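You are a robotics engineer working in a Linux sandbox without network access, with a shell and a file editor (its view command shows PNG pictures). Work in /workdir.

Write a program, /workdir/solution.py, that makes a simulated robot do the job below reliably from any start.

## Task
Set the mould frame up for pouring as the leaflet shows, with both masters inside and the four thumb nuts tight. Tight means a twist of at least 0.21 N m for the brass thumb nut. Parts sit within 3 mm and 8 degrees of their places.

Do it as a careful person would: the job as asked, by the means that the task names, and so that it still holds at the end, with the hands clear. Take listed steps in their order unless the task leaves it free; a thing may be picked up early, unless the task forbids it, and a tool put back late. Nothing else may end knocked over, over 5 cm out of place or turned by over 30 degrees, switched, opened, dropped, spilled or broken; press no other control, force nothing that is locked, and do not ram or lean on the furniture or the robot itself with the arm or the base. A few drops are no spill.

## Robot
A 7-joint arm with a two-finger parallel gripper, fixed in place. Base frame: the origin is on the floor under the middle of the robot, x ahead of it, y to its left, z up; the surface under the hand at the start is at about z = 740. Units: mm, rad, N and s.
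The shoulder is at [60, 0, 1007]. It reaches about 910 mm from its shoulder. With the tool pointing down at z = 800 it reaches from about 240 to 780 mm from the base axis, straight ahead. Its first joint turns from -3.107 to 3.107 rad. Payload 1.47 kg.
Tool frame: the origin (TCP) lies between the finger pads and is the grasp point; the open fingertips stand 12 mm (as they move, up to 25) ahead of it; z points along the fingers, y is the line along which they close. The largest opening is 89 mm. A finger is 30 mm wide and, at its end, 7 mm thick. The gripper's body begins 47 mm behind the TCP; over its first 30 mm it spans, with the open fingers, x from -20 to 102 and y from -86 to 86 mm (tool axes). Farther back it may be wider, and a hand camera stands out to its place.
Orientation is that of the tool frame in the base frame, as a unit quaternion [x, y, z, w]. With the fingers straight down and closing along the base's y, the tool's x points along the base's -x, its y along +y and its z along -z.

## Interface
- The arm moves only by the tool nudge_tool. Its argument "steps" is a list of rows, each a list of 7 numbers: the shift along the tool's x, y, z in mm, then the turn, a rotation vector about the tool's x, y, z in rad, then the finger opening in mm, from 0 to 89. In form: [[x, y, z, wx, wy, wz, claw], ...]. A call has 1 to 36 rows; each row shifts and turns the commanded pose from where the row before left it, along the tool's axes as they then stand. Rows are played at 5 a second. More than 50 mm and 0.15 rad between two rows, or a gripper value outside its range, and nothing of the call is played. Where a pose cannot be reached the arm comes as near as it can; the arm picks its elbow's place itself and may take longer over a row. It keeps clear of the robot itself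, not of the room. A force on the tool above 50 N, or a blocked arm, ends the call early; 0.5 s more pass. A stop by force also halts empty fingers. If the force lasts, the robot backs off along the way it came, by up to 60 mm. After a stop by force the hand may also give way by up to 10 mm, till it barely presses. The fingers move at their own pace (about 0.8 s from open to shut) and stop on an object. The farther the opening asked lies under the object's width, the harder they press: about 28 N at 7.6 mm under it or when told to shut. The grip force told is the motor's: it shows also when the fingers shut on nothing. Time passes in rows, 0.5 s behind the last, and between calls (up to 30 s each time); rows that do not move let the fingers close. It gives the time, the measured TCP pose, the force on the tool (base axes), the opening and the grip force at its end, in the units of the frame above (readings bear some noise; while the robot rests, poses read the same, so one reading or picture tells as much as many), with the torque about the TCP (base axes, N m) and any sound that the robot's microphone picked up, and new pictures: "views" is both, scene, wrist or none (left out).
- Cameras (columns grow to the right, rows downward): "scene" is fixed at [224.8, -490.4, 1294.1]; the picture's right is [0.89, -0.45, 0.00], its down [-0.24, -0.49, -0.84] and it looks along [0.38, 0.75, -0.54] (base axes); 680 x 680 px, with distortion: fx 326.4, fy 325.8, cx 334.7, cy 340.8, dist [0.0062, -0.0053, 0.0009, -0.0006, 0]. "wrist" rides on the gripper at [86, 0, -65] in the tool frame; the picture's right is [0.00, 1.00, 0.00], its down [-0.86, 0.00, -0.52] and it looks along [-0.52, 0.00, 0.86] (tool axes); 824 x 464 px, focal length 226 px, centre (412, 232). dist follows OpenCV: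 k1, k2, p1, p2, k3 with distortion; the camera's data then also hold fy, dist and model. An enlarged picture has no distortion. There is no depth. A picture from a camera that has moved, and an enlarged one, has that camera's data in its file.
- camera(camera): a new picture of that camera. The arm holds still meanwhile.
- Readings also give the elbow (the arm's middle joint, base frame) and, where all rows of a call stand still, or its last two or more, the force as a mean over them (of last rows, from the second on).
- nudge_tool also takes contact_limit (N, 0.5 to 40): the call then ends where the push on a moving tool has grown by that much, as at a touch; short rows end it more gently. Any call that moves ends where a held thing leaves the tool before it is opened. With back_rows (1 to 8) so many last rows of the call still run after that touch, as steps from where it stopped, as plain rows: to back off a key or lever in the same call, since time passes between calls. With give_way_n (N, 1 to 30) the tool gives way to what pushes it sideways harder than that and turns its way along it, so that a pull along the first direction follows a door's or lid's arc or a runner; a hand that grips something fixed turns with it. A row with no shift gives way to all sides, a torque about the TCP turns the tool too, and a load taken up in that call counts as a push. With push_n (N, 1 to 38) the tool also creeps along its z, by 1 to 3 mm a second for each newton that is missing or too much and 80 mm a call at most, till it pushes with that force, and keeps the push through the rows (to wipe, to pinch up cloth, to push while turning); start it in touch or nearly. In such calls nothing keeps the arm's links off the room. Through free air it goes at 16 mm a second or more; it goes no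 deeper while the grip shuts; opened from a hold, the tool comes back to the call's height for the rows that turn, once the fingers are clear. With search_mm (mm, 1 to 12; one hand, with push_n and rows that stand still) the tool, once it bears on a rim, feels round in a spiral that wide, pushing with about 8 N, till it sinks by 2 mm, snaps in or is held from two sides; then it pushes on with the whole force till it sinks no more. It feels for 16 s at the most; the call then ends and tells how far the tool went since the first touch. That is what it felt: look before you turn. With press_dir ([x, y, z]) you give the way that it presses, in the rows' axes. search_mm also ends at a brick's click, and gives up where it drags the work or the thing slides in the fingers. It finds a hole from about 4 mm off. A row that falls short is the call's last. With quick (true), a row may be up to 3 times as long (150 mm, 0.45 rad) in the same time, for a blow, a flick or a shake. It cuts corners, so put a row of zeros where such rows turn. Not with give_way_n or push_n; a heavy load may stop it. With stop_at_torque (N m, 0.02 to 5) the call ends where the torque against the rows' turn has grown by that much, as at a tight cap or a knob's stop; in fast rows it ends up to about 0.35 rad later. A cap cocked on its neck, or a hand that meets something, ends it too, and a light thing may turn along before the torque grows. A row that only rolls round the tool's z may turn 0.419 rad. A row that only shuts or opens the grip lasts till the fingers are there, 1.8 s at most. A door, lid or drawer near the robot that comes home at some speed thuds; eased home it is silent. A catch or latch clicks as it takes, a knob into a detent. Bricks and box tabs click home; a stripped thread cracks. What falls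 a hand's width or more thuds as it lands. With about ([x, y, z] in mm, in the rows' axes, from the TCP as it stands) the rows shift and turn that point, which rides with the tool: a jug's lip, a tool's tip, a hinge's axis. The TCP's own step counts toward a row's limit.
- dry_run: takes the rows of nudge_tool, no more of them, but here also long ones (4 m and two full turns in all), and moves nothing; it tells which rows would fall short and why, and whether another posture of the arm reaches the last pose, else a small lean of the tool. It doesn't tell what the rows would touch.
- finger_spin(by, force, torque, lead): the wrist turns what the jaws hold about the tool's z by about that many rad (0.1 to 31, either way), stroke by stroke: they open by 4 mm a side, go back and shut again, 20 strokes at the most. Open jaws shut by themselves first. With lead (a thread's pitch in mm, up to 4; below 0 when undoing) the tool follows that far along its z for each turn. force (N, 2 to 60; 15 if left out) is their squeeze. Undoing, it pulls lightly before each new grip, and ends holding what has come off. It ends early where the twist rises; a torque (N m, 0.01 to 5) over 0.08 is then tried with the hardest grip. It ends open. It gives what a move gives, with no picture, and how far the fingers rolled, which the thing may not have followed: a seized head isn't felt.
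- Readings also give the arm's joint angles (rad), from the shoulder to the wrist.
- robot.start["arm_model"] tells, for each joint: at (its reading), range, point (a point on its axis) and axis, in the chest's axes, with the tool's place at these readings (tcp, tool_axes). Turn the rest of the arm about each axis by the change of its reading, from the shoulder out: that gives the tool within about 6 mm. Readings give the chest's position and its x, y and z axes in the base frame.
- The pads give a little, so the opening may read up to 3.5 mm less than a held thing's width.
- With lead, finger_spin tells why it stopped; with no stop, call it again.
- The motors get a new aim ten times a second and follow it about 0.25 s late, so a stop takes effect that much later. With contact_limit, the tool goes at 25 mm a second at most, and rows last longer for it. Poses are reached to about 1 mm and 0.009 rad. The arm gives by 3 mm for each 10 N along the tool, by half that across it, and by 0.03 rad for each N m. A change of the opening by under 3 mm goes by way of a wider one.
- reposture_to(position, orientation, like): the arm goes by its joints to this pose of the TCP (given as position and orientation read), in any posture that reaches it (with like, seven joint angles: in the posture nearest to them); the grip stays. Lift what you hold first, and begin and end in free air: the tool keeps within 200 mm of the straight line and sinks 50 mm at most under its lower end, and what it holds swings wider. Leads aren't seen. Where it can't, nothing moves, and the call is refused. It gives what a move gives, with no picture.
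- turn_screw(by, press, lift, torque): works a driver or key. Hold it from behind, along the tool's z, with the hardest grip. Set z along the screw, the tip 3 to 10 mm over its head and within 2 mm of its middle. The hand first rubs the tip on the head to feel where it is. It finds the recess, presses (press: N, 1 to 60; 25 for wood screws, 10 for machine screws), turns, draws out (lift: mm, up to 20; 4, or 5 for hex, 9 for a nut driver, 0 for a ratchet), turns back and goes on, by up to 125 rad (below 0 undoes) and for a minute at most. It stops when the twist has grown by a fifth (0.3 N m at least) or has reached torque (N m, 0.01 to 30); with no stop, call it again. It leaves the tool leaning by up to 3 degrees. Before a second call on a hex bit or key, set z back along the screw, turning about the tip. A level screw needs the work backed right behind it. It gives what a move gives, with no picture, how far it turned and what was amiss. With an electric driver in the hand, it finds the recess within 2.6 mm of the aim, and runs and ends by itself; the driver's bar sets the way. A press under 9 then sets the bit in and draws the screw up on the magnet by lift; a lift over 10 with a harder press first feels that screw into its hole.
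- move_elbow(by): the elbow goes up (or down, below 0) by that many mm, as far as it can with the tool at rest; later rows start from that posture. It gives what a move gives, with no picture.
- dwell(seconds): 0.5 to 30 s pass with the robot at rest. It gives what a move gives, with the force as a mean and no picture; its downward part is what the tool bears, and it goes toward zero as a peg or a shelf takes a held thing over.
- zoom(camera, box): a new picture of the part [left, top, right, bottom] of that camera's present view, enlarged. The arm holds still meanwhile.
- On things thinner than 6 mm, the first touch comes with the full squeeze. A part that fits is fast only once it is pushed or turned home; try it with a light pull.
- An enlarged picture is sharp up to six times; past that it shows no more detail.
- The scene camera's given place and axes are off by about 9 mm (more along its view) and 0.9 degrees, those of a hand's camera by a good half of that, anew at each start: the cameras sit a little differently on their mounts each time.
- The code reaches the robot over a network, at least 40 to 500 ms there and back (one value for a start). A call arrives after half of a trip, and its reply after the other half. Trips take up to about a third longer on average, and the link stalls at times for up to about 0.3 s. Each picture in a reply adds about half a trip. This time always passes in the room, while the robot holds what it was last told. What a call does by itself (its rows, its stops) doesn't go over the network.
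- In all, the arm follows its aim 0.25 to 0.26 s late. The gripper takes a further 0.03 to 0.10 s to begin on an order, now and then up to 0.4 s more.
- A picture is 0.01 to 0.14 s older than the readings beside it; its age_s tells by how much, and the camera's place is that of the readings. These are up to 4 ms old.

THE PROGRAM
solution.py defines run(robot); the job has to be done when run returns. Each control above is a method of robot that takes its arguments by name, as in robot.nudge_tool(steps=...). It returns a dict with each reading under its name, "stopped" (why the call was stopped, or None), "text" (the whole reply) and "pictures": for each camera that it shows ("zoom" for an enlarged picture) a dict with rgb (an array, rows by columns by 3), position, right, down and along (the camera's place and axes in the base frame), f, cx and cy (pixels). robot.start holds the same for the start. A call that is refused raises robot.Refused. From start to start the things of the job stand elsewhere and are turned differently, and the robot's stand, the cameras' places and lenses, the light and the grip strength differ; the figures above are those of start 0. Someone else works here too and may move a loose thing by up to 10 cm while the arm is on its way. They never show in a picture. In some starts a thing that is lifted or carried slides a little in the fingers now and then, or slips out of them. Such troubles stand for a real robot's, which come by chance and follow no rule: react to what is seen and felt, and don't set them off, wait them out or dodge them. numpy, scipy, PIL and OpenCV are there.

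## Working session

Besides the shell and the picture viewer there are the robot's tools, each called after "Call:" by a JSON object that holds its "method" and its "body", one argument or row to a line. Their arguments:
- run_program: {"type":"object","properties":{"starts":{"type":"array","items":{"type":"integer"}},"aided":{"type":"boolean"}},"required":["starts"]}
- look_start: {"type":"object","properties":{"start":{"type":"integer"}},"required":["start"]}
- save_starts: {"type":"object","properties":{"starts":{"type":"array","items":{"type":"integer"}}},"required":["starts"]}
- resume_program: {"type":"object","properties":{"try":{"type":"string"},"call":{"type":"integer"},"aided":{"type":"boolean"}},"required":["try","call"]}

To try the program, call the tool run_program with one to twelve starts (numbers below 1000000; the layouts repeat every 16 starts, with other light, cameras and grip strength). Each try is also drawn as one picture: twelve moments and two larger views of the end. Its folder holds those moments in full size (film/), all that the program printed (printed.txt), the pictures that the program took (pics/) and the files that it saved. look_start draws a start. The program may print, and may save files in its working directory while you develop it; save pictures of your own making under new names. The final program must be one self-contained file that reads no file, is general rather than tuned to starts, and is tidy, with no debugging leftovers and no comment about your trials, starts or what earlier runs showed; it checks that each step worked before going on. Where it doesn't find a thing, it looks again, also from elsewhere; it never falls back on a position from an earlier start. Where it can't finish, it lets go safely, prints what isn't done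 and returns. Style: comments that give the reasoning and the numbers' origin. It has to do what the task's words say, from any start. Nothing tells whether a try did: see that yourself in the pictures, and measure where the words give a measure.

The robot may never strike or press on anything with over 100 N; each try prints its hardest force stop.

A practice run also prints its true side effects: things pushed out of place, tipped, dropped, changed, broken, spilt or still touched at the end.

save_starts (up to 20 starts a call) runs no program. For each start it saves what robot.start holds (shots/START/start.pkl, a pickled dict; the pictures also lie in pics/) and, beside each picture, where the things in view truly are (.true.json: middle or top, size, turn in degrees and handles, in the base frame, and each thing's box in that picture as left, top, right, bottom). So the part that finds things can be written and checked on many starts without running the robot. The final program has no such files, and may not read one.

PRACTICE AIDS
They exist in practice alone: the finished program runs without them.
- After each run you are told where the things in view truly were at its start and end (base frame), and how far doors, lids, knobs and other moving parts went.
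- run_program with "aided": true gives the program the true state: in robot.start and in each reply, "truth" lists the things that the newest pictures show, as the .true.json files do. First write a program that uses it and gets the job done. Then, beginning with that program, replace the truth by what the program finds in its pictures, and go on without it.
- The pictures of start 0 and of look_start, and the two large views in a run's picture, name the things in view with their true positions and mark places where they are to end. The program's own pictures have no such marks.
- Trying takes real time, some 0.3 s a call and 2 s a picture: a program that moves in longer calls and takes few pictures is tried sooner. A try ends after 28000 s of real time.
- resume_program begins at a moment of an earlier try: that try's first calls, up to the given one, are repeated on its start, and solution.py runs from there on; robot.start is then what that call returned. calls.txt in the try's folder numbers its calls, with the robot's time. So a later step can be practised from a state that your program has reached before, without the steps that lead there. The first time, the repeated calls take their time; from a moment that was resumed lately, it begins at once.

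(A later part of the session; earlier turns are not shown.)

```bash
cd /workdir && cat dev/build.sh && cat dev/src/a_head.py dev/src/b_parts.py
```

```text
#!/bin/bash
# usage: build.sh [final | extra files...]
cd /workdir
cat dev/src/*.py > dev/sol.py
if [ "$1" = final ]; then cp dev/sol.py solution.py; else cat dev/sol.py "$@" dev/rec.py > solution.py; fi
echo 'DBG = print' >> dev/sol.py
python3 -m py_compile solution.py && wc -l solution.py
"""Sets the mould frame up for pouring, in the leaflet's order.

Keys, masters, corner posts, short walls, long walls, top plate, thumb nuts, funnel.

All finding is done with the wrist camera, whose mount is first calibrated on the mould's floor. Things are found
roughly by colour in wide pictures, then to a few tenths of a millimetre by fitting their outline in enlarged ones.
Each part is looked at before the grasp, in the fingers and in its place. Units: mm, rad, N, s.
"""
import contextlib
import functools
import itertools

import cv2
import numpy as np
from scipy.optimize import least_squares
from scipy.spatial import ConvexHull, cKDTree
from scipy.spatial.transform import Rotation

X, Y, Z = np.eye(3)
DEG = np.pi / 180


class Trouble(Exception):
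    """A step did not work out; the text says which and how."""


# ---------------------------------------------------------------------------------------------------------------------
# Geometry
# ---------------------------------------------------------------------------------------------------------------------

def norm(v):
    return np.linalg.norm(v, axis=-1)


def unit(v):
    return v / np.maximum(norm(v), 1e-9)[..., None]


def wrap(angle, period=2 * np.pi):
    return (angle + period / 2) % period - period / 2


def turn(vector):
    return cv2.Rodrigues(np.asarray(vector, float))[0]


def turn_vector(matrix):
    return Rotation.from_matrix(matrix).as_rotvec()


def level(angle):
    """The horizontal unit vector with this heading."""
    return np.array([np.cos(angle), np.sin(angle), 0.0])


def heading(v):
    return np.arctan2(v[1], v[0])


class Pose:
    """A rigid frame: place p and axes R (as columns). Calling it takes points from that frame to its parent."""

    def __init__(self, p=(0, 0, 0), R=np.eye(3)):
        self.p, self.R = np.array(p, float), np.array(R, float)

    def __call__(self, points):
        return np.asarray(points, float) @ self.R.T + self.p

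    def __matmul__(self, other):
        return Pose(self(other.p), self.R @ other.R)

    def inv(self):
        return Pose(-self.p @ self.R, self.R.T)

    def shifted(self, by):
        return Pose(self.p + by, self.R)

    def turned(self, vector, about):
        R = turn(vector)
        return Pose(R @ (self.p - about) + about, R @ self.R)

    @property
    def yaw(self):
        return heading(self.R[:, 0])

    @property
    def lean(self):
        """The angle between its z axis and straight up."""
        return np.arccos(np.clip(self.R[2, 2], -1, 1))


def upright(p, yaw=0.0):
    return Pose(p, turn(Z * yaw))


def tool_axes(yaw, tilt=0.0):
    """Fingers down with the camera toward the heading yaw, then swung by tilt toward the camera's side."""
    return turn(Z * yaw) @ np.diag([1.0, -1.0, -1.0]) @ turn(Y * tilt)


def box(x, y, z):
    """The corners of a box; each extent is (from, to) or a half width."""
    return np.array(list(itertools.product(*[(-e, e) if np.isscalar(e) else e for e in (x, y, z)])), float)


def lathe(*profile, sides=32):
    """The corners of a convex solid of revolution with this (radius, height) profile."""
    ring = np.array([level(a) for a in np.arange(sides) * 2 * np.pi / sides])
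    return np.concatenate([ring * r + Z * h for r, h in profile])


class Solid:
    """A shape made of convex pieces, each given by its corners."""

    def __init__(self, *pieces):
        self.pieces = pieces
        self.hulls = [ConvexHull(piece) for piece in pieces]
        self.planes = [np.unique(hull.equations.round(5), axis=0) for hull in self.hulls]
        self.corners = np.concatenate(pieces)
        self.middle = (self.corners.min(0) + self.corners.max(0)) / 2
        self.size = np.ptp(self.corners, axis=0)

    def distances(self, points):
        """About how far the points are outside the solid; below 0 inside."""
        return np.min([(points @ planes[:, :3].T + planes[:, 3]).max(1) for planes in self.planes], axis=0)

    def hides(self, eye, points, margin=0.0):
        """Which points lie behind the solid, grown by margin, for this eye (all in the solid's frame)."""
        hidden = np.zeros(len(points), bool)
        for planes in self.planes:
            outside = planes[:, :3] @ eye + planes[:, 3] - margin
            closing = (eye - points) @ planes[:, :3].T
            crossing = outside / np.where(abs(closing) < 1e-9, 1e-9, closing)
            enters = np.where(closing >= 0, crossing, 0).max(1)
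            leaves = np.where(closing < 0, crossing, 1).min(1)
            hidden |= np.maximum(enters, 0) < np.minimum(leaves, 1)
        return hidden

    def skin(self, spacing):
        """Points that cover the surface, at most about this far apart."""
        points = []
        for piece, hull in zip(self.pieces, self.hulls):
            for a, b, c in piece[hull.simplices]:
                n = int(max(norm(b - a), norm(c - a), norm(c - b)) / spacing * 1.5) + 1
                i, j = np.nonzero(np.add.outer(np.arange(n + 1), np.arange(n + 1)) <= n)
                points.append(a + np.outer(i / n, b - a) + np.outer(j / n, c - a))
        points = np.concatenate([self.corners] + points)
        return points[np.unique(np.round(points / spacing * 1.3), axis=0, return_index=True)[1]]


# ---------------------------------------------------------------------------------------------------------------------
# The hand and the things of the job
# ---------------------------------------------------------------------------------------------------------------------

def gripper_boxes(opening):
    """The hand as boxes (frame, half sizes) in the tool frame, measured in pictures of it from two sides."""
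    tip, half = tip_reach(opening), opening / 2

    def block(x, y, z):
        corners = box(x, y, z)
        return Pose(corners.mean(0)), np.ptp(corners, axis=0) / 2

    def link(a, b, wide):
        a, b = np.array([0, *a]), np.array([0, *b])
        return Pose((a + b) / 2, turn(X * np.arctan2(*(b - a)[:0:-1]))), np.array([wide, norm(b - a) / 2 + 5, 6])

    boxes = [block(22, 52, (-190, -47)), block(38, 40, (-190, -70)),  # the oval body
             block((-57, -30), 25, (-120, -78)),  # connector
             block((66, 110), 16, (-102, -55)), block((30, 80), 6, (-125, -80)),  # camera and its bracket
             block(48, 48, (-300, -190))]  # wrist
    knuckle = np.array([52 + 0.3 * opening, -38 - 0.3 * opening])
    for side in (1, -1):
        inner, outer = (side * (half + 11), tip - 46), (side * (half + 26), tip - 61)
        boxes += [block(15.5, (side * half, side * (half + 7)), (tip - 39, tip)),  # pad
                  block(8, (side * (half + 7), side * (half + 13.5)), (tip - 46, tip - 8)),  # its backing
                  link(inner, (side * 20, -76), 14), link(inner, outer, 9), link(outer, knuckle * (side, 1), 9)]
    return boxes


@functools.cache
def gripper_solid(opening):
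    """What the hand's own camera can see of the hand."""
    boxes = gripper_boxes(opening)
    return Solid(*[frame(box(*half)) for frame, half in boxes[:1] + boxes[6:]])


def rim(height, depth, outlines=(), holes=(), spacing=3.0):
    """Points along the edges of a level face, the way out of the face at each, and how deep its side walls go.

    An outline is a list of corners with the face on its left; a hole is (x, y, radius).
    """
    points, outward = [], []
    for corners in outlines:
        corners = np.array([(*corner, height) for corner in corners], float)
        for a, b in zip(corners, np.roll(corners, -1, 0)):
            n = max(2, int(norm(b - a) / spacing))
            points += [a + (b - a) * (i + 1) / (n + 1) for i in range(n)]
            outward += [np.cross(unit(b - a), Z)] * n
    for x, y, radius in holes:
        n = max(16, int(2 * np.pi * radius / spacing))
        for angle in np.arange(n) * 2 * np.pi / n:
            points.append((x, y, height) + radius * level(angle))
            outward.append(-level(angle))
    return np.array(points), np.array(outward), depth


def mirrored(*corners):
    """The whole outline of a shape with two mirror lines, from its corners in the first quadrant."""
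    half = list(corners) + [(-x, y) for x, y in corners[::-1]]
    return half + [(-x, -y) for x, y in half]


def chroma(colours):
    """Red and blue against green, as logarithms: these don't change with the brightness."""
    logs = np.log(colours + 6.0)
    return logs[..., 0] - logs[..., 1], logs[..., 2] - logs[..., 1]


def ramp(value, zero, one):
    return np.clip((value - zero) / (one - zero), 0, 1)


def tinted(*tints, strictness=1.0):
    """A function that tells how much colours lean from grey toward one of these (red, blue) chromas, from 0 to 1."""
    def likeness(colours):
        red, blue = chroma(colours)
        leans = [(red * r + blue * b - strictness * abs(red * b - blue * r)) / (r * r + b * b) for r, b in tints]
        return ramp(np.max(leans, axis=0), 0.25, 0.55)
    return likeness


def black(colours):
    red, blue = chroma(colours)
    return ramp(colours.max(-1), 115, 75) * ramp(np.hypot(red + 0.03, blue - 0.1), 0.35, 0.2)


def acrylic(colours):
    """The clear walls take about a seventh of the red out of what lies behind them."""
    red, blue = chroma(colours)
    return ramp(red + 0.3 * blue, -0.04, -0.085) * ramp(red, -0.42, -0.3) * ramp(abs(blue - 0.1), 0.16, 0.12)


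class Kind:
    """A sort of thing. Its frame has the origin under its middle and z up, as it stands in the mould."""

    count = 1
    period = 0.0  # it looks the same when turned by this; 0 if it is round
    rim = None  # the edges to fit, if not the silhouette
    samples = 140  # points on its silhouette
    distinct = 0.8  # how much it speaks against an edge that the far side has the thing's colour too
    good = 0.5  # the least quality of a fit that counts as seeing it
    marks = ()  # heights at which it shows its colour to the survey
    width = 0.0  # where the fingers take it
    tips = 0.0  # how high on it the fingertips stand in a straight grip
    waist = 0.0  # the height at which a slanting grip takes it
    across = 0.0  # the heading of the pads on it
    straddle = 2.0  # the opening at which the fingertips rest on its top
    rests = ()  # the tilts, other than upright, at which it can lie on the table
    reversible = False  # either end may be its top

    def __init__(self, name, solid, likeness, **more):
        self.name, self.solid, self.likeness, self.mark_likeness = name, solid, likeness, likeness
        self.radius, self.height = norm(solid.corners[:, :2]).max(), solid.corners[:, 2].max()
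        self.__dict__.update(more)

    def skin(self):
        return self.solid.skin(np.clip(self.radius / 20, 3, 10))

    @property
    def girth(self):
        """About how high it is when it has fallen over."""
        return min(self.width, self.height)

    def resting(self, spot, R):
        """Its pose when it lies with these axes on level ground, with its middle over this spot."""
        return Pose(spot - R @ self.solid.middle * (1, 1, 0) - Z * (self.solid.corners @ R[2]).min(), R)


# Sizes and colours were measured in calibrated, enlarged pictures of the parts; white paper has a brightness of 200.
TABLE = 740.0
SEAT, FLOOR_TOP, PLATE_SEAT, PLATE_TOP, ROD_TOP = 16.5, 24.0, 76.5, 84.5, 97.0  # heights in the mould frame
RODS = [(x, y) for x in (-65, 65) for y in (-50, 50)]
KEY_HOLES = [(x, y) for x in (-40, 40) for y in (-30, 30)]
FLOOR_HOLES = [(x, y, 5.5) for x, y in KEY_HOLES] + [(-22, 0, 12.5), (24, 0, 9.5)]
RACK_SLOTS, RACK_FLOOR = (np.arange(4) - 1.5) * 36.7, 8.0
LEAFLET_SLOPE = 60 * DEG
ROOM_WALL = 190.0  # behind the leaflet's foot, less 10 mm in case the stand is askew

FLOOR = Kind("mould floor", Solid(box(61.9, 46.9, (SEAT, FLOOR_TOP))), None,
             rim=rim(FLOOR_TOP, 8, [mirrored((61.9, 38.4), (53.4, 38.4), (53.4, 46.9))], FLOOR_HOLES))
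BASE = Kind("mould frame base", Solid(box(85, 70, (0, SEAT)), *FLOOR.solid.pieces,
                                      *[lathe((3, SEAT), (3, ROD_TOP), sides=8) + (*rod, 0) for rod in RODS]), None)
LEAFLET_BOARD = Kind("leaflet", Solid(box((7, 307), 210, (-3, 0))), None,
                     rim=rim(0, 0, [[(7, -210), (307, -210), (307, 210), (7, 210)]], spacing=10))
LEAFLET = Kind("leaflet", Solid(np.r_[box((-3, 7), 210, 0), box((153, 163), 210, (270, 270))],  # board
                                np.r_[box((0, 200), 135, 0), box((153, 170), 135, (270, 270))],  # its props
                                box((0, 200), 210, (0, 5))), None)  # foot

WOOD = tinted((0.23, -0.33))
RACK = Kind("rack", Solid(box(44.5, 70.5, (0, RACK_FLOOR)),
                          *[box(44.5, 3, (0, 20)) + Y * (slot + side) for slot in RACK_SLOTS for side in (-6.3, 6.3)]),
            acrylic, marks=(22, 40, 62))
CRADLE = Kind("cradle", Solid(box((-49, -37), 70, (0, 14)), box((37, 49), 70, (0, 14))), WOOD)
BLOCK = Kind("wooden block", Solid(box(20, 20, (0, 30))), WOOD, period=np.pi / 2, marks=(10, 25), good=0.4)

KEY = Kind("blue key", Solid(lathe((4.5, 0), (5, 0.6), (5, 8)), lathe((6.9, 8), (6.9, 18.9), (5.7, 20.6), (3, 22))),
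           tinted((-0.41, 0.46)), count=4, marks=(10, 17), width=14, tips=10.2, waist=14, rests=(90 * DEG,))
TOADSTOOL = Kind("toadstool master", Solid(lathe((11.8, 0), (11.8, 8), (12.7, 14), (10, 28)),
                                           lathe((16.2, 28.3), (16.2, 31.3), (12.5, 38), (7.1, 42), (2, 44.5))),
                 tinted((0.7, -0.07), (0.1, -0.25)), mark_likeness=tinted((0.7, -0.07)), marks=(32, 38),
                 width=33, tips=23.5, waist=30, good=0.25, rests=(81 * DEG,))
ACORN = Kind("acorn master", Solid(lathe((8.8, 0), (8.8, 10)), lathe((11.8, 10), (14, 15), (13.8, 20)),
                                   lathe((12.6, 20), (12.6, 31), (10.3, 36), (6, 40), (1, 44))),
             tinted((0.3, -0.52), (0.35, -0.2)), marks=(25, 35), width=25.2, tips=23.5, waist=28, rests=(96 * DEG,))
POST = Kind("corner post", Solid(box(5.4, 5.4, (0, 60)), *[box(3.9, 3.9, (0, 60)) + (x, y, 0)
                                                           for x in (-7.05, 7.05) for y in (-7.05, 7.05)]),
            black, count=4, period=np.pi / 2, marks=(10, 30, 52), width=22, tips=33, waist=48, good=0.35,
            straddle=12, rests=(90 * DEG,), reversible=True, distinct=0.4)  # shadows are black too
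SHORT_WALL, LONG_WALL = [Kind(name, Solid(box(half, 2.5, (0, 59))), acrylic, count=2, period=np.pi, samples=400,
                              width=5, tips=37, waist=48, good=0.35, rests=(90 * DEG,), reversible=True)
                         for name, half in (("short wall", 44), ("long wall", 59))]
# A wall that lies flat can only be taken by its long edges; from that grip it is stood on one of its ends.
ON_END = {wall: Kind(wall.name, Solid(box(2.5, 29.5, (0, length))), acrylic, period=np.pi, samples=400, width=59,
                     tips=length - 22, waist=length / 2, good=0.35, rests=(90 * DEG,), reversible=True)
          for wall, length in ((SHORT_WALL, 88), (LONG_WALL, 118))}
PLATE = Kind("top plate", Solid(box(12, 37, (0, 8)), *[box(13, 37, (0, 8)) + X * x for x in (-65, 65)],
                                *[box(78, 13, (0, 8)) + Y * y for y in (-50, 50)]),
             tinted((-1.0, 0.1)), period=np.pi, width=24, tips=-4, waist=4, across=np.pi / 2,
             marks=(20,), reversible=True,
             rim=rim(8, 8, [mirrored((78, 63))] + [np.array(mirrored((20, 37))[::-1]) + (x, 0) for x in (-32, 32)],
                     [(*rod, 4.1) for rod in RODS] + [(0, 0, 5.7)]))
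NUT = Kind("thumb nut", Solid(lathe((7, 0), (7, 4.3)), lathe((13.7, 4.3), (13.7, 13.4))),
           tinted((0.21, -0.92), strictness=1.5), count=4, marks=(7, 12), width=27.5, tips=3.5, waist=8.5, good=0.4,
           rests=(90 * DEG, 180 * DEG),
           rim=rim(13.4, 9, [[13.7 * level(a)[:2] for a in np.arange(24) * 15 * DEG]], [(0, 0, 3.5)]))
ROD_TIP = Kind("rod", Solid(lathe((3, 0), (3, 11.5), (2.2, 12.5), sides=16)), lambda colours: 1 - PLATE.likeness(colours))
FUNNEL = Kind("funnel", Solid(lathe((5, 0), (5, 19)), lathe((8.3, 19), (8.3, 23)),
                              lathe((8.3, 23), (20, 39.6), (20, 49.7))),
              tinted((0.75, -1.05), (0.42, -0.4)), mark_likeness=tinted((0.75, -1.05)), marks=(35, 45),
              width=39.5, tips=36, waist=44.5, good=0.35, straddle=28, rests=(69 * DEG, 180 * DEG))


class Thing:
    """Something on the table or in the mould, where it was last seen."""

    def __init__(self, kind, pose):
        self.kind, self.pose = kind, pose
        self.stray = False  # it has been dropped or moved

    @property
    def middle(self):
        return self.pose(self.kind.solid.middle)

    @property
    def surroundings(self):
        """The corners of a box round it with 6 mm to spare, to aim an enlarged picture at."""
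        return self.pose(self.kind.solid.middle + box(*(self.kind.solid.size / 2 + 6)))

    @property
    def top(self):
        return self.pose(self.kind.solid.corners)[:, 2].max()

    def recast(self, kind, R):
        return Thing(kind, Pose(self.middle - R @ kind.solid.middle, R))

    def guises(self):
        """The same part with each end that may become its top."""
        guises = [self]
        if self.kind in ON_END and abs(self.pose.R[2, 1]) > 0.4:
            guises.append(self.recast(ON_END[self.kind], np.roll(self.pose.R, -1, 1)))
        if self.kind.reversible:
            guises += [guise.recast(guise.kind, guise.pose.R * (1, -1, -1)) for guise in guises]
            guises = [guise for guise in guises if guise.pose.lean < 110 * DEG]
        return guises

    def covers(self, spot):
        """Whether it stands over or under this spot."""
        back = self.pose.inv()
        return Solid(self.kind.solid.corners).hides(back(spot + 500 * Z), back(spot[None] - 200 * Z))[0]
```

```bash
cd /workdir && cat dev/src/c_arm.py dev/src/d_view.py dev/src/e_fit.py
```

```text
# ---------------------------------------------------------------------------------------------------------------------
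# The arm
# ---------------------------------------------------------------------------------------------------------------------

SHOULDER = np.array([60.0, 0.0, 1007.0])
WIDE_OPEN = 89.0
ROLL_LIMIT = 2.9  # the last joint ends at 3.05 rad either way


def tip_reach(opening):
    """How far the fingertips stand ahead of the TCP: 12 mm when wide open, and they swing on 55 mm links."""
    return np.sqrt(55.0 ** 2 - (opening / 2 - 9.0) ** 2) - 30.0


def bearing(p):
    return heading(p - SHOULDER)


def wrist_point(tool):
    """Where the forearm ends: by the arm model 247 mm behind the TCP and 76 mm off the tool's axis, robot side."""
    behind = tool.p - 247 * tool.R[:, 2]
    out = level(bearing(behind))
    return behind - 76 * unit(out - tool.R[:, 2] * (out @ tool.R[:, 2]))


def roll_and_swing(tool):
    """The tool's orientation as the wrist's roll (0: camera away from the robot) and a swing from straight down.

    Both are taken in axes that turn with the arm, x pointing away from the robot.
    """
    R = turn(-Z * bearing(tool.p)) @ tool.R
    axis = np.cross(-Z, R[:, 2])
    swing = unit(axis) * np.arctan2(norm(axis), -R[2, 2])
    return heading(turn(-swing) @ R[:, 0]), swing


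def rolled_and_swung(p, roll, swing):
    return Pose(p, turn(Z * bearing(p)) @ turn(swing) @ tool_axes(roll))


def in_reach(tool):
    """Upper arm and forearm together are 649 mm long by the arm model; under 165 mm the elbow folds up.

    A hand that slants by over 42 degrees passes the line of the forearm. Unless the arm is nearly stretched, it has to
    do that in the arm's own plane, or the wrist swings round into its stops.
    """
    wrist, (roll, swing) = wrist_point(tool) - SHOULDER, roll_and_swing(tool)
    askew = np.arccos(-unit(swing)[1]) if norm(swing) > 42 * DEG else 0
    return (165 < norm(wrist) < 648 and norm(wrist[:2]) > 110 and abs(roll) < ROLL_LIMIT
            and norm(swing) < 70 * DEG and askew < (50 if norm(wrist) > 560 else 16) * DEG)


def way_between(a, b, step=45.0):
    """Poses from a to b on a straight line, one for each row, with the wrist rolling the way that its joint allows."""
    (roll_a, swing_a), (roll_b, swing_b) = roll_and_swing(a), roll_and_swing(b)
    for n in itertools.count(max(1, int(np.ceil(norm(b.p - a.p) / step)), int(abs(roll_b - roll_a) / 0.2))):
        way = [a] + [rolled_and_swung(a.p + s * (b.p - a.p), roll_a + s * (roll_b - roll_a),
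                                      swing_a + s * (swing_b - swing_a)) for s in np.arange(1, n + 1) / n]
        if all(np.trace(c.R.T @ d.R) > 1 + 2 * np.cos(0.145) for c, d in zip(way, way[1:])):
            return way[1:]


class Arm:
    """Moves the tool by its measured pose and keeps the latest readings."""

    def __init__(self, robot):
        self.robot = robot
        self.claw = WIDE_OPEN
        self.note(robot.start)

    def note(self, reply):
        self.reply = reply
        self.tool = Pose(reply["position"], Rotation.from_quat(reply["orientation"]).as_matrix())
        self.force = np.array(reply.get("mean force", reply["force"]), float)
        self.width = reply["grip_width"]
        return reply["stopped"]

    def call(self, control, **arguments):
        """Works one of the robot's controls; returns why it was stopped, or None."""
        try:
            return self.note(getattr(self.robot, control)(**arguments))
        except self.robot.Refused as refusal:
            raise Trouble(f"the robot refused a call: {refusal}") from refusal

    def play(self, way, **options):
        """Runs the tool through these poses, a row for each; returns why it was stopped, or None."""
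        rows = []
        for a, b in zip([self.tool] + way, way):
            step = a.inv() @ b
            rows.append([round(float(v), 5) for v in (*step.p, *turn_vector(step.R), self.claw)])
        for first in range(0, len(rows), 36):
            if self.call("nudge_tool", steps=rows[first:first + 36], **options):
                return self.reply["stopped"]
            if "push_n" not in options and norm(self.tool.p - way[:first + 36][-1].p) > 9:
                raise Trouble("the arm fell short of a pose")
        return None

    def move(self, goal, step=45.0, **options):
        return self.play(way_between(self.tool, goal, step), **options)

    def rest(self):
        self.call("dwell", seconds=0.5)

    def grip(self, opening):
        self.claw = float(np.clip(opening, 0, WIDE_OPEN))
        self.play([self.tool])

    def settle(self, goal, across=0.3, along=0.8, angle=0.004, tries=8, point=(0, 0, 0)):
        """Corrects the pose until this point of the tool is where the goal puts it.

        A move ends some 0.4 mm off at random, and the joints stick on corrections under 1 mm till these add up, so it
        takes a few tries to land within a fit's play.
        """
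        for _ in range(tries):
            miss = goal(point) - self.tool(point)
            twist = norm(turn_vector(goal.R @ self.tool.R.T))
            if norm(miss[:2]) < across and abs(miss[2]) < along and twist < angle:
                break
            self.move(goal if twist > angle / 2 else self.tool.shifted(miss))

    def lift_elbow(self):
        """The elbow drifts sideways over many moves, which uses up the wrist's roll; this brings it back up."""
        elbow = np.array(self.reply["elbow"]) - SHOULDER
        if abs(elbow @ level(bearing(wrist_point(self.tool)) + np.pi / 2)) > 75:
            self.call("move_elbow", by=150)

    def unwind(self, low, high):
        """Rolls the tool till the last joint is between these angles."""
        last = self.reply["joint angles"][6]
        self.swing_by(self.tool.R[:, 2] * (np.clip(last, low, high) - last))

    def swing_by(self, vector):
        shares = np.linspace(0, 1, int(np.ceil(norm(vector) / 0.14)) + 1)[1:]
        self.play([self.tool.turned(vector * share, self.tool.p) for share in shares])

    def straighten(self):
        """Points the fingers down in stages, as the wrist may swing round meanwhile and use up the last joint."""
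        for share in (1 / 3, 1 / 2, 1):
            self.unwind(-1.8, 1.8)
            swing = turn(Z * bearing(self.tool.p)) @ roll_and_swing(self.tool)[1]
            if norm(swing) > 0.3:
                self.swing_by(-swing * share)

    def wound_up(self):
        """Whether the upper arm or the forearm is twisted by more than about a quarter turn."""
        angles = self.reply["joint angles"]
        return abs(angles[2]) > 1.7 or abs(angles[4]) > 2


# ---------------------------------------------------------------------------------------------------------------------
# The wrist camera
# ---------------------------------------------------------------------------------------------------------------------

# The camera in the tool frame as the robot's data give it. Its true seat is found anew at each start.
NOMINAL_MOUNT = Pose([86.26, 0, -64.6], turn(-Y * np.arctan2(0.5169, 0.856)) @ turn(Z * np.pi / 2))


class View:
    """One wrist picture, with the tool's pose and the fingers' opening at that moment."""

    def __init__(self, eye, picture, tool, opening):
        self.eye, self.tool, self.opening = eye, tool, opening
        self.rgb = picture["rgb"]
        self.f = picture["f"]
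        self.centre = np.array([picture["cx"], picture["cy"]]) - 0.5  # cx and cy count from the first pixel's corner
        self.size = np.array(self.rgb.shape[1::-1])
        axes = np.column_stack([picture["right"], picture["down"], picture["along"]])
        self.told = Pose(picture["position"], Rotation.from_matrix(axes).as_matrix()) @ NOMINAL_MOUNT.inv()
        self.axes = turn(turn_vector(tool.R @ self.told.R.T) / 2) @ self.told.R

    @property
    def hand(self):
        """The tool's pose as the mean of the arm's reading and the camera's data, whose noises are independent."""
        return Pose((self.told.p - self.eye.offset + self.tool.p) / 2, self.axes)

    @property
    def camera(self):
        return self.hand @ self.eye.mount

    def project(self, points, camera=None):
        seen = (camera or self.camera).inv()(points)
        return seen[..., :2] / np.maximum(seen[..., 2:], 1.0) * self.f + self.centre

    def rays(self, pixels):
        flat = (np.asarray(pixels, float) - self.centre) / self.f
        return unit(np.concatenate([flat, np.ones_like(flat[..., :1])], -1) @ self.camera.R.T)

    def shows(self, points, border=3):
        """Which points are in the picture and not behind the gripper."""
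        pixels = self.project(points)
        shown = ((pixels > border) & (pixels < self.size - 1 - border)).all(-1)
        in_tool = self.hand.inv()(points[shown])
        shown[shown] = ~gripper_solid(round(self.opening)).hides(self.eye.mount.p, in_tool, 0.6)
        return shown

    @property
    def open_part(self):
        """A mask of the pixels that the gripper leaves free."""
        mask = np.ones(self.rgb.shape[:2], np.uint8)
        for piece in gripper_solid(round(self.opening)).pieces:
            cv2.fillConvexPoly(mask, cv2.convexHull(self.project(piece, self.eye.mount).astype(np.int32)), 0)
        return cv2.erode(mask, np.ones((5, 5)))

    def colours(self, pixels, blur=0.7):
        """The picture's colours at these pixels (an array of rows by columns by 2), freed of the colour cast."""
        image = cv2.GaussianBlur(self.rgb.astype(np.float32), (0, 0), blur)
        pixels = pixels.astype(np.float32)
        sampled = cv2.remap(image, pixels[..., 0], pixels[..., 1], cv2.INTER_LINEAR, borderMode=cv2.BORDER_REPLICATE)
        return sampled * self.eye.gains.astype(np.float32)


class Eye:
    """Takes wrist pictures and holds what is learnt about the camera."""

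    def __init__(self, arm):
        self.arm = arm
        self.mount = NOMINAL_MOUNT
        self.gains = np.ones(3)
        self.offset = np.zeros(3)  # the camera's data and the arm's readings differ by a constant of about 1 mm
        self.offsets = []
        self.wide = self.view(arm.robot.start["pictures"]["wrist"])

    def view(self, picture):
        view = View(self, picture, self.arm.tool, self.arm.width)
        self.offsets.append(view.told.p - view.tool.p)
        self.offset = np.median(self.offsets, axis=0)
        return view

    def look(self, at=None):
        """A wide picture, or the largest enlargement that holds all the points given."""
        self.arm.rest()
        if at is None:
            return self.view(self.arm.robot.camera(camera="wrist")["pictures"]["wrist"])
        size = self.wide.size
        pixels = np.clip(self.wide.project(at, self.arm.tool @ self.mount), 0, size)
        low, high = pixels.min(0), pixels.max(0)
        span = size * np.clip(((high - low) / size).max(), 1 / 6, 0.95)  # past six times there is no more detail
        corner = np.clip((low + high - span) / 2, 0, size - span)
        reply = self.arm.robot.zoom(camera="wrist", box=[float(v) for v in (*corner, *(corner + span))])
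        return self.view(reply["pictures"]["zoom"])

    def aimed(self, target, yaw, tilt, distance, off_axis=0.0):
        """The tool's pose from which the target is this far away and off_axis (rad) above the picture's middle."""
        R = tool_axes(yaw, tilt)
        return Pose(target - R @ self.mount(distance * np.array([0, -np.sin(off_axis), np.cos(off_axis)])), R)


# ---------------------------------------------------------------------------------------------------------------------
# Fitting a thing's outline to pictures
# ---------------------------------------------------------------------------------------------------------------------

def silhouette(solid, view, pose, count=140):
    """Points on the solid's outline in this view (in the solid's frame) and the outward normals in the picture."""
    flat = [view.project(pose(piece)) for piece in solid.pieces]
    loops = [cv2.convexHull(pixels.astype(np.float32), returnPoints=False)[:, 0] for pixels in flat]
    sides = [np.roll(pixels[loop], -1, 0) - pixels[loop] for pixels, loop in zip(flat, loops)]
    outward = [unit(side[:, ::-1] * (1, -1)) for side in sides]
    spacing = max(2.0, 2 * np.ptp(np.concatenate(flat), axis=0).sum() / count)
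    points, normals = [], []
    for i, (piece, loop) in enumerate(zip(solid.pieces, loops)):
        run_up = np.r_[0, np.cumsum(norm(sides[i]))]
        place = np.interp(np.arange(spacing / 2, run_up[-1], spacing), run_up, np.arange(len(run_up)))
        k, share = place.astype(int), place[:, None] % 1
        found = piece[loop[k]] * (1 - share) + piece[np.roll(loop, -1)[k]] * share
        beside = view.project(pose(found)) + 1.5 * outward[i][k]
        free = np.ones(len(k), bool)
        for j in range(len(loops)):
            if j != i:
                free &= ((beside[:, None] - flat[j][loops[j]]) * outward[j]).sum(2).max(1) > 0
        points.append(found[free])
        normals.append(outward[i][k][free])
    return np.concatenate(points), np.concatenate(normals)


def face_edges(rim, view, pose):
    """The edges of a top face: points, outward normals in the picture, and whether a side wall shows beyond each."""
    points, outward, depth = rim
    pixels = view.project(pose(points))
    normals = unit(view.project(pose(points + 0.1 * np.cross(Z, outward))) - pixels)[:, ::-1] * (1, -1)
    normals *= np.sign(((view.project(pose(points + 0.1 * outward)) - pixels) * normals).sum(1))[:, None]
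    wall = ((view.project(pose(points - Z * depth)) - pixels) * normals).sum(1)
    clear = (wall < 0.5) | (wall > 3)  # a thinner strip of wall would blur two edges into one
    return points[clear], normals[clear], wall[clear] > 3


class Trace:
    """How much the picture looks like the thing's edge, along lines across each point of its expected outline."""

    def __init__(self, kind, view, pose, reach, hiders=()):
        # At a grazing angle a top face mirrors the room and loses its colour.
        grazing = kind.likeness and unit(view.camera.p - pose.p) @ pose.R[:, 2] < 0.55
        if kind.rim is not None and not grazing:
            points, normals, walled = face_edges(kind.rim, view, pose)
        else:
            points, normals = silhouette(kind.solid, view, pose, kind.samples)
            walled = np.zeros(len(points), bool)
        self.view, self.expected = view, len(points)
        camera = view.camera
        shown = view.shows(pose(points))
        for solid, place in hiders:
            back = place.inv()
            shown[shown] = ~solid.hides(back(camera.p), (back @ pose)(points[shown]), 0.3)
        self.points, self.normals, walled = points[shown], normals[shown], walled[shown]
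        self.pixels = view.project(pose(self.points))
        self.scale = view.f / max(camera.inv()(pose(kind.solid.middle))[2], 40.0)  # pixels for each mm
        self.half = int(2 * np.clip(reach * self.scale, 4, 200))  # the lines are sampled at half pixels
        self.strength = np.zeros((0, 2 * self.half + 1))
        if len(self.points):
            steps = np.arange(-self.half - 6, self.half + 7) / 2
            colours = view.colours(self.pixels[:, None] + self.normals[:, None] * steps[:, None])
            inner, outer = colours[:, 4:-8], colours[:, 8:-4]
            change = np.where(walled[:, None], (inner - outer).mean(2), norm(inner - outer) / 1.5)
            change = np.maximum(change, 0) / ((inner + outer).mean(2) / 2 + 20)
            self.change, self.strength = change, change / (change + 0.06)
            if kind.likeness:
                like = kind.likeness(colours)
                self.strength *= like[:, :-12] * np.where(walled[:, None], 1, 1 - kind.distinct * like[:, 12:])

    def offsets(self, pose, camera=None):
        return ((self.view.project(pose(self.points), camera) - self.pixels) * self.normals).sum(1)

    def snap(self, pose, window):
        """Picks, on each line, the best edge within window mm of where this pose puts it."""
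        steps = np.arange(-self.half, self.half + 1) / 2
        self.edge, self.weight = np.zeros(len(self.points)), np.zeros(len(self.points))
        if len(self.points):
            away = (steps - self.offsets(pose)[:, None]) / max(window * self.scale, 2.0)
            c = self.change
            peaks = (c[:, 1:-1] >= c[:, :-2]) & (c[:, 1:-1] > c[:, 2:])
            score = (self.strength * np.sqrt(c) * np.maximum(1 - away ** 2 / 2, 0))[:, 1:-1] * peaks
            row, k = np.arange(len(c)), score.argmax(1) + 1
            before, at, after = c[row, k - 1], c[row, k], c[row, k + 1]
            self.edge = steps[k] + 0.25 * (after - before) / np.maximum(2 * at - before - after, 1e-6)
            self.weight = np.clip((self.strength[row, k] - 0.25) / 0.3, 0, 1) * (score.max(1) > 0)

    def misses(self, pose, camera=None):
        """How far the picked edges are from the pose's outline, in units of what a good fit leaves."""
        return (self.offsets(pose, camera) - self.edge) / np.hypot(0.6, 0.12 * self.scale)


def search_lines(traces, slopes):
    """The change of pose, in units of its spread, that puts most of the outline on edges: a shrinking random search."""
    generator = np.random.default_rng(0)
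    free = slopes[0].shape[1]
    tries = np.r_[np.zeros((1, free)), generator.uniform(-2.2, 2.2, (1499, free))]
    for size in (0.5, 0.25, 0.12, 0.06, 0.03):
        score = -0.004 * (tries ** 2).sum(1) * sum(len(slope) for slope in slopes)
        for trace, slope in zip(traces, slopes):
            if len(slope):
                width = 2 * int(np.median(norm(slope)) * size * 0.7) + 3
                soft = cv2.blur(cv2.dilate(trace.strength.astype(np.float32), np.ones((1, width))), (width, 1))
                k = np.clip((tries @ slope.T * 2 + trace.half + 0.5).astype(int), 0, 2 * trace.half)
                score += soft[np.arange(len(slope)), k].sum(1)
        best = tries[np.argsort(-score)[:20]]
        tries = np.r_[best, np.repeat(best, 30, 0) + generator.normal(0, size / 2, (600, free))]
    return best[0]


class Fit:
    """A thing's pose from its outline in one or more views.

    spread is how far the guess may be off along and about the given axes (0: not at all), turning about pivot.
    quality is the share of the visible outline that lies on edges, seen the share of the outline that is visible.
    """

    def __init__(self, kind, views, guess, spread, axes=np.eye(3), pivot=None, hiders=(), shifts=None):
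        spread = np.array(spread, float)
        basis = np.diag(spread)[spread > 0]
        pivot = guess(kind.solid.middle) if pivot is None else pivot

        def posed(change):
            move = change @ basis
            return guess.turned(axes @ move[3:], pivot).shifted((axes if shifts is None else shifts) @ move[:3])

        change, steps = np.zeros(len(basis)), 0.01 * np.eye(len(basis))
        reach = 2.5 * (spread[:3].max() + spread[3:].max() * norm(guess(kind.solid.corners) - pivot).max())
        traces = [Trace(kind, view, guess, reach, hiders) for view in views]
        if len(basis):
            change = search_lines(traces, [np.array([t.offsets(posed(s)) * 100 for s in steps]).T for t in traces])
        for window in (0.5 + 0.05 * reach, 0.5, 0.35):
            traces = [Trace(kind, view, posed(change), 1.5 * window, hiders) for view in views]
            for trace in traces:
                trace.snap(posed(change), window)
            weight = np.concatenate([trace.weight for trace in traces])
            misses = np.array([np.concatenate([trace.misses(posed(change + s)) for trace in traces])
                               for s in [0, *steps]])
            slope, step = (misses[1:] - misses[0]).T * 100, np.zeros(len(basis))
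            for _ in range(8):
                # Neighbouring points share their errors, so that five of them count as one.
                trust = 0.2 * weight / (1 + (misses[0] + slope @ step) ** 2)
                step = -np.linalg.solve(slope.T * trust @ slope + np.eye(len(basis)), slope.T * trust @ misses[0] + change)
            change = change + step
        self.kind, self.pose, self.traces, self.camera = kind, posed(change), traces, views[0].camera
        self.seen = len(weight) / max(sum(trace.expected for trace in traces), 1)
        self.quality = float(((abs(misses[0] + slope @ step) < 2) & (weight > 0.3)).sum() / max(len(weight), 12))


def top_view(view, centre, half, step=1.0):
    """The picture laid on the level plane through centre, as rows of y and columns of x, and where it shows it."""
    ticks = np.arange(-half, half + step / 2, step)
    points = centre + ticks[None, :, None] * X + ticks[:, None, None] * Y
    pixels = view.project(points)
    shown = cv2.remap(view.open_part, *pixels.astype(np.float32).transpose(2, 0, 1), cv2.INTER_NEAREST) > 0
    shrink = step * view.f / norm(view.camera.p - centre)
    return view.colours(pixels, max(0.5, 0.4 * shrink)), shown


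def best_match(image, step, pattern, half, yaws):
    """Where and how turned the pattern (a function of points) best matches a top view: score, shift and yaw."""
    ticks = np.arange(-int(half / step), int(half / step) + 1) * step
    points = ticks[None, :, None] * X + ticks[:, None, None] * Y
    found = []
    for yaw in yaws:
        scores = cv2.matchTemplate(image.astype(np.float32), pattern(points @ turn(Z * yaw)).astype(np.float32),
                                   cv2.TM_CCOEFF_NORMED)
        row, column = np.unravel_index(scores.argmax(), scores.shape)
        middle = (len(scores) - 1) / 2
        found.append((scores.max(), np.array([column - middle, row - middle, 0]) * step, yaw))
    return max(found, key=lambda match: match[0])
```

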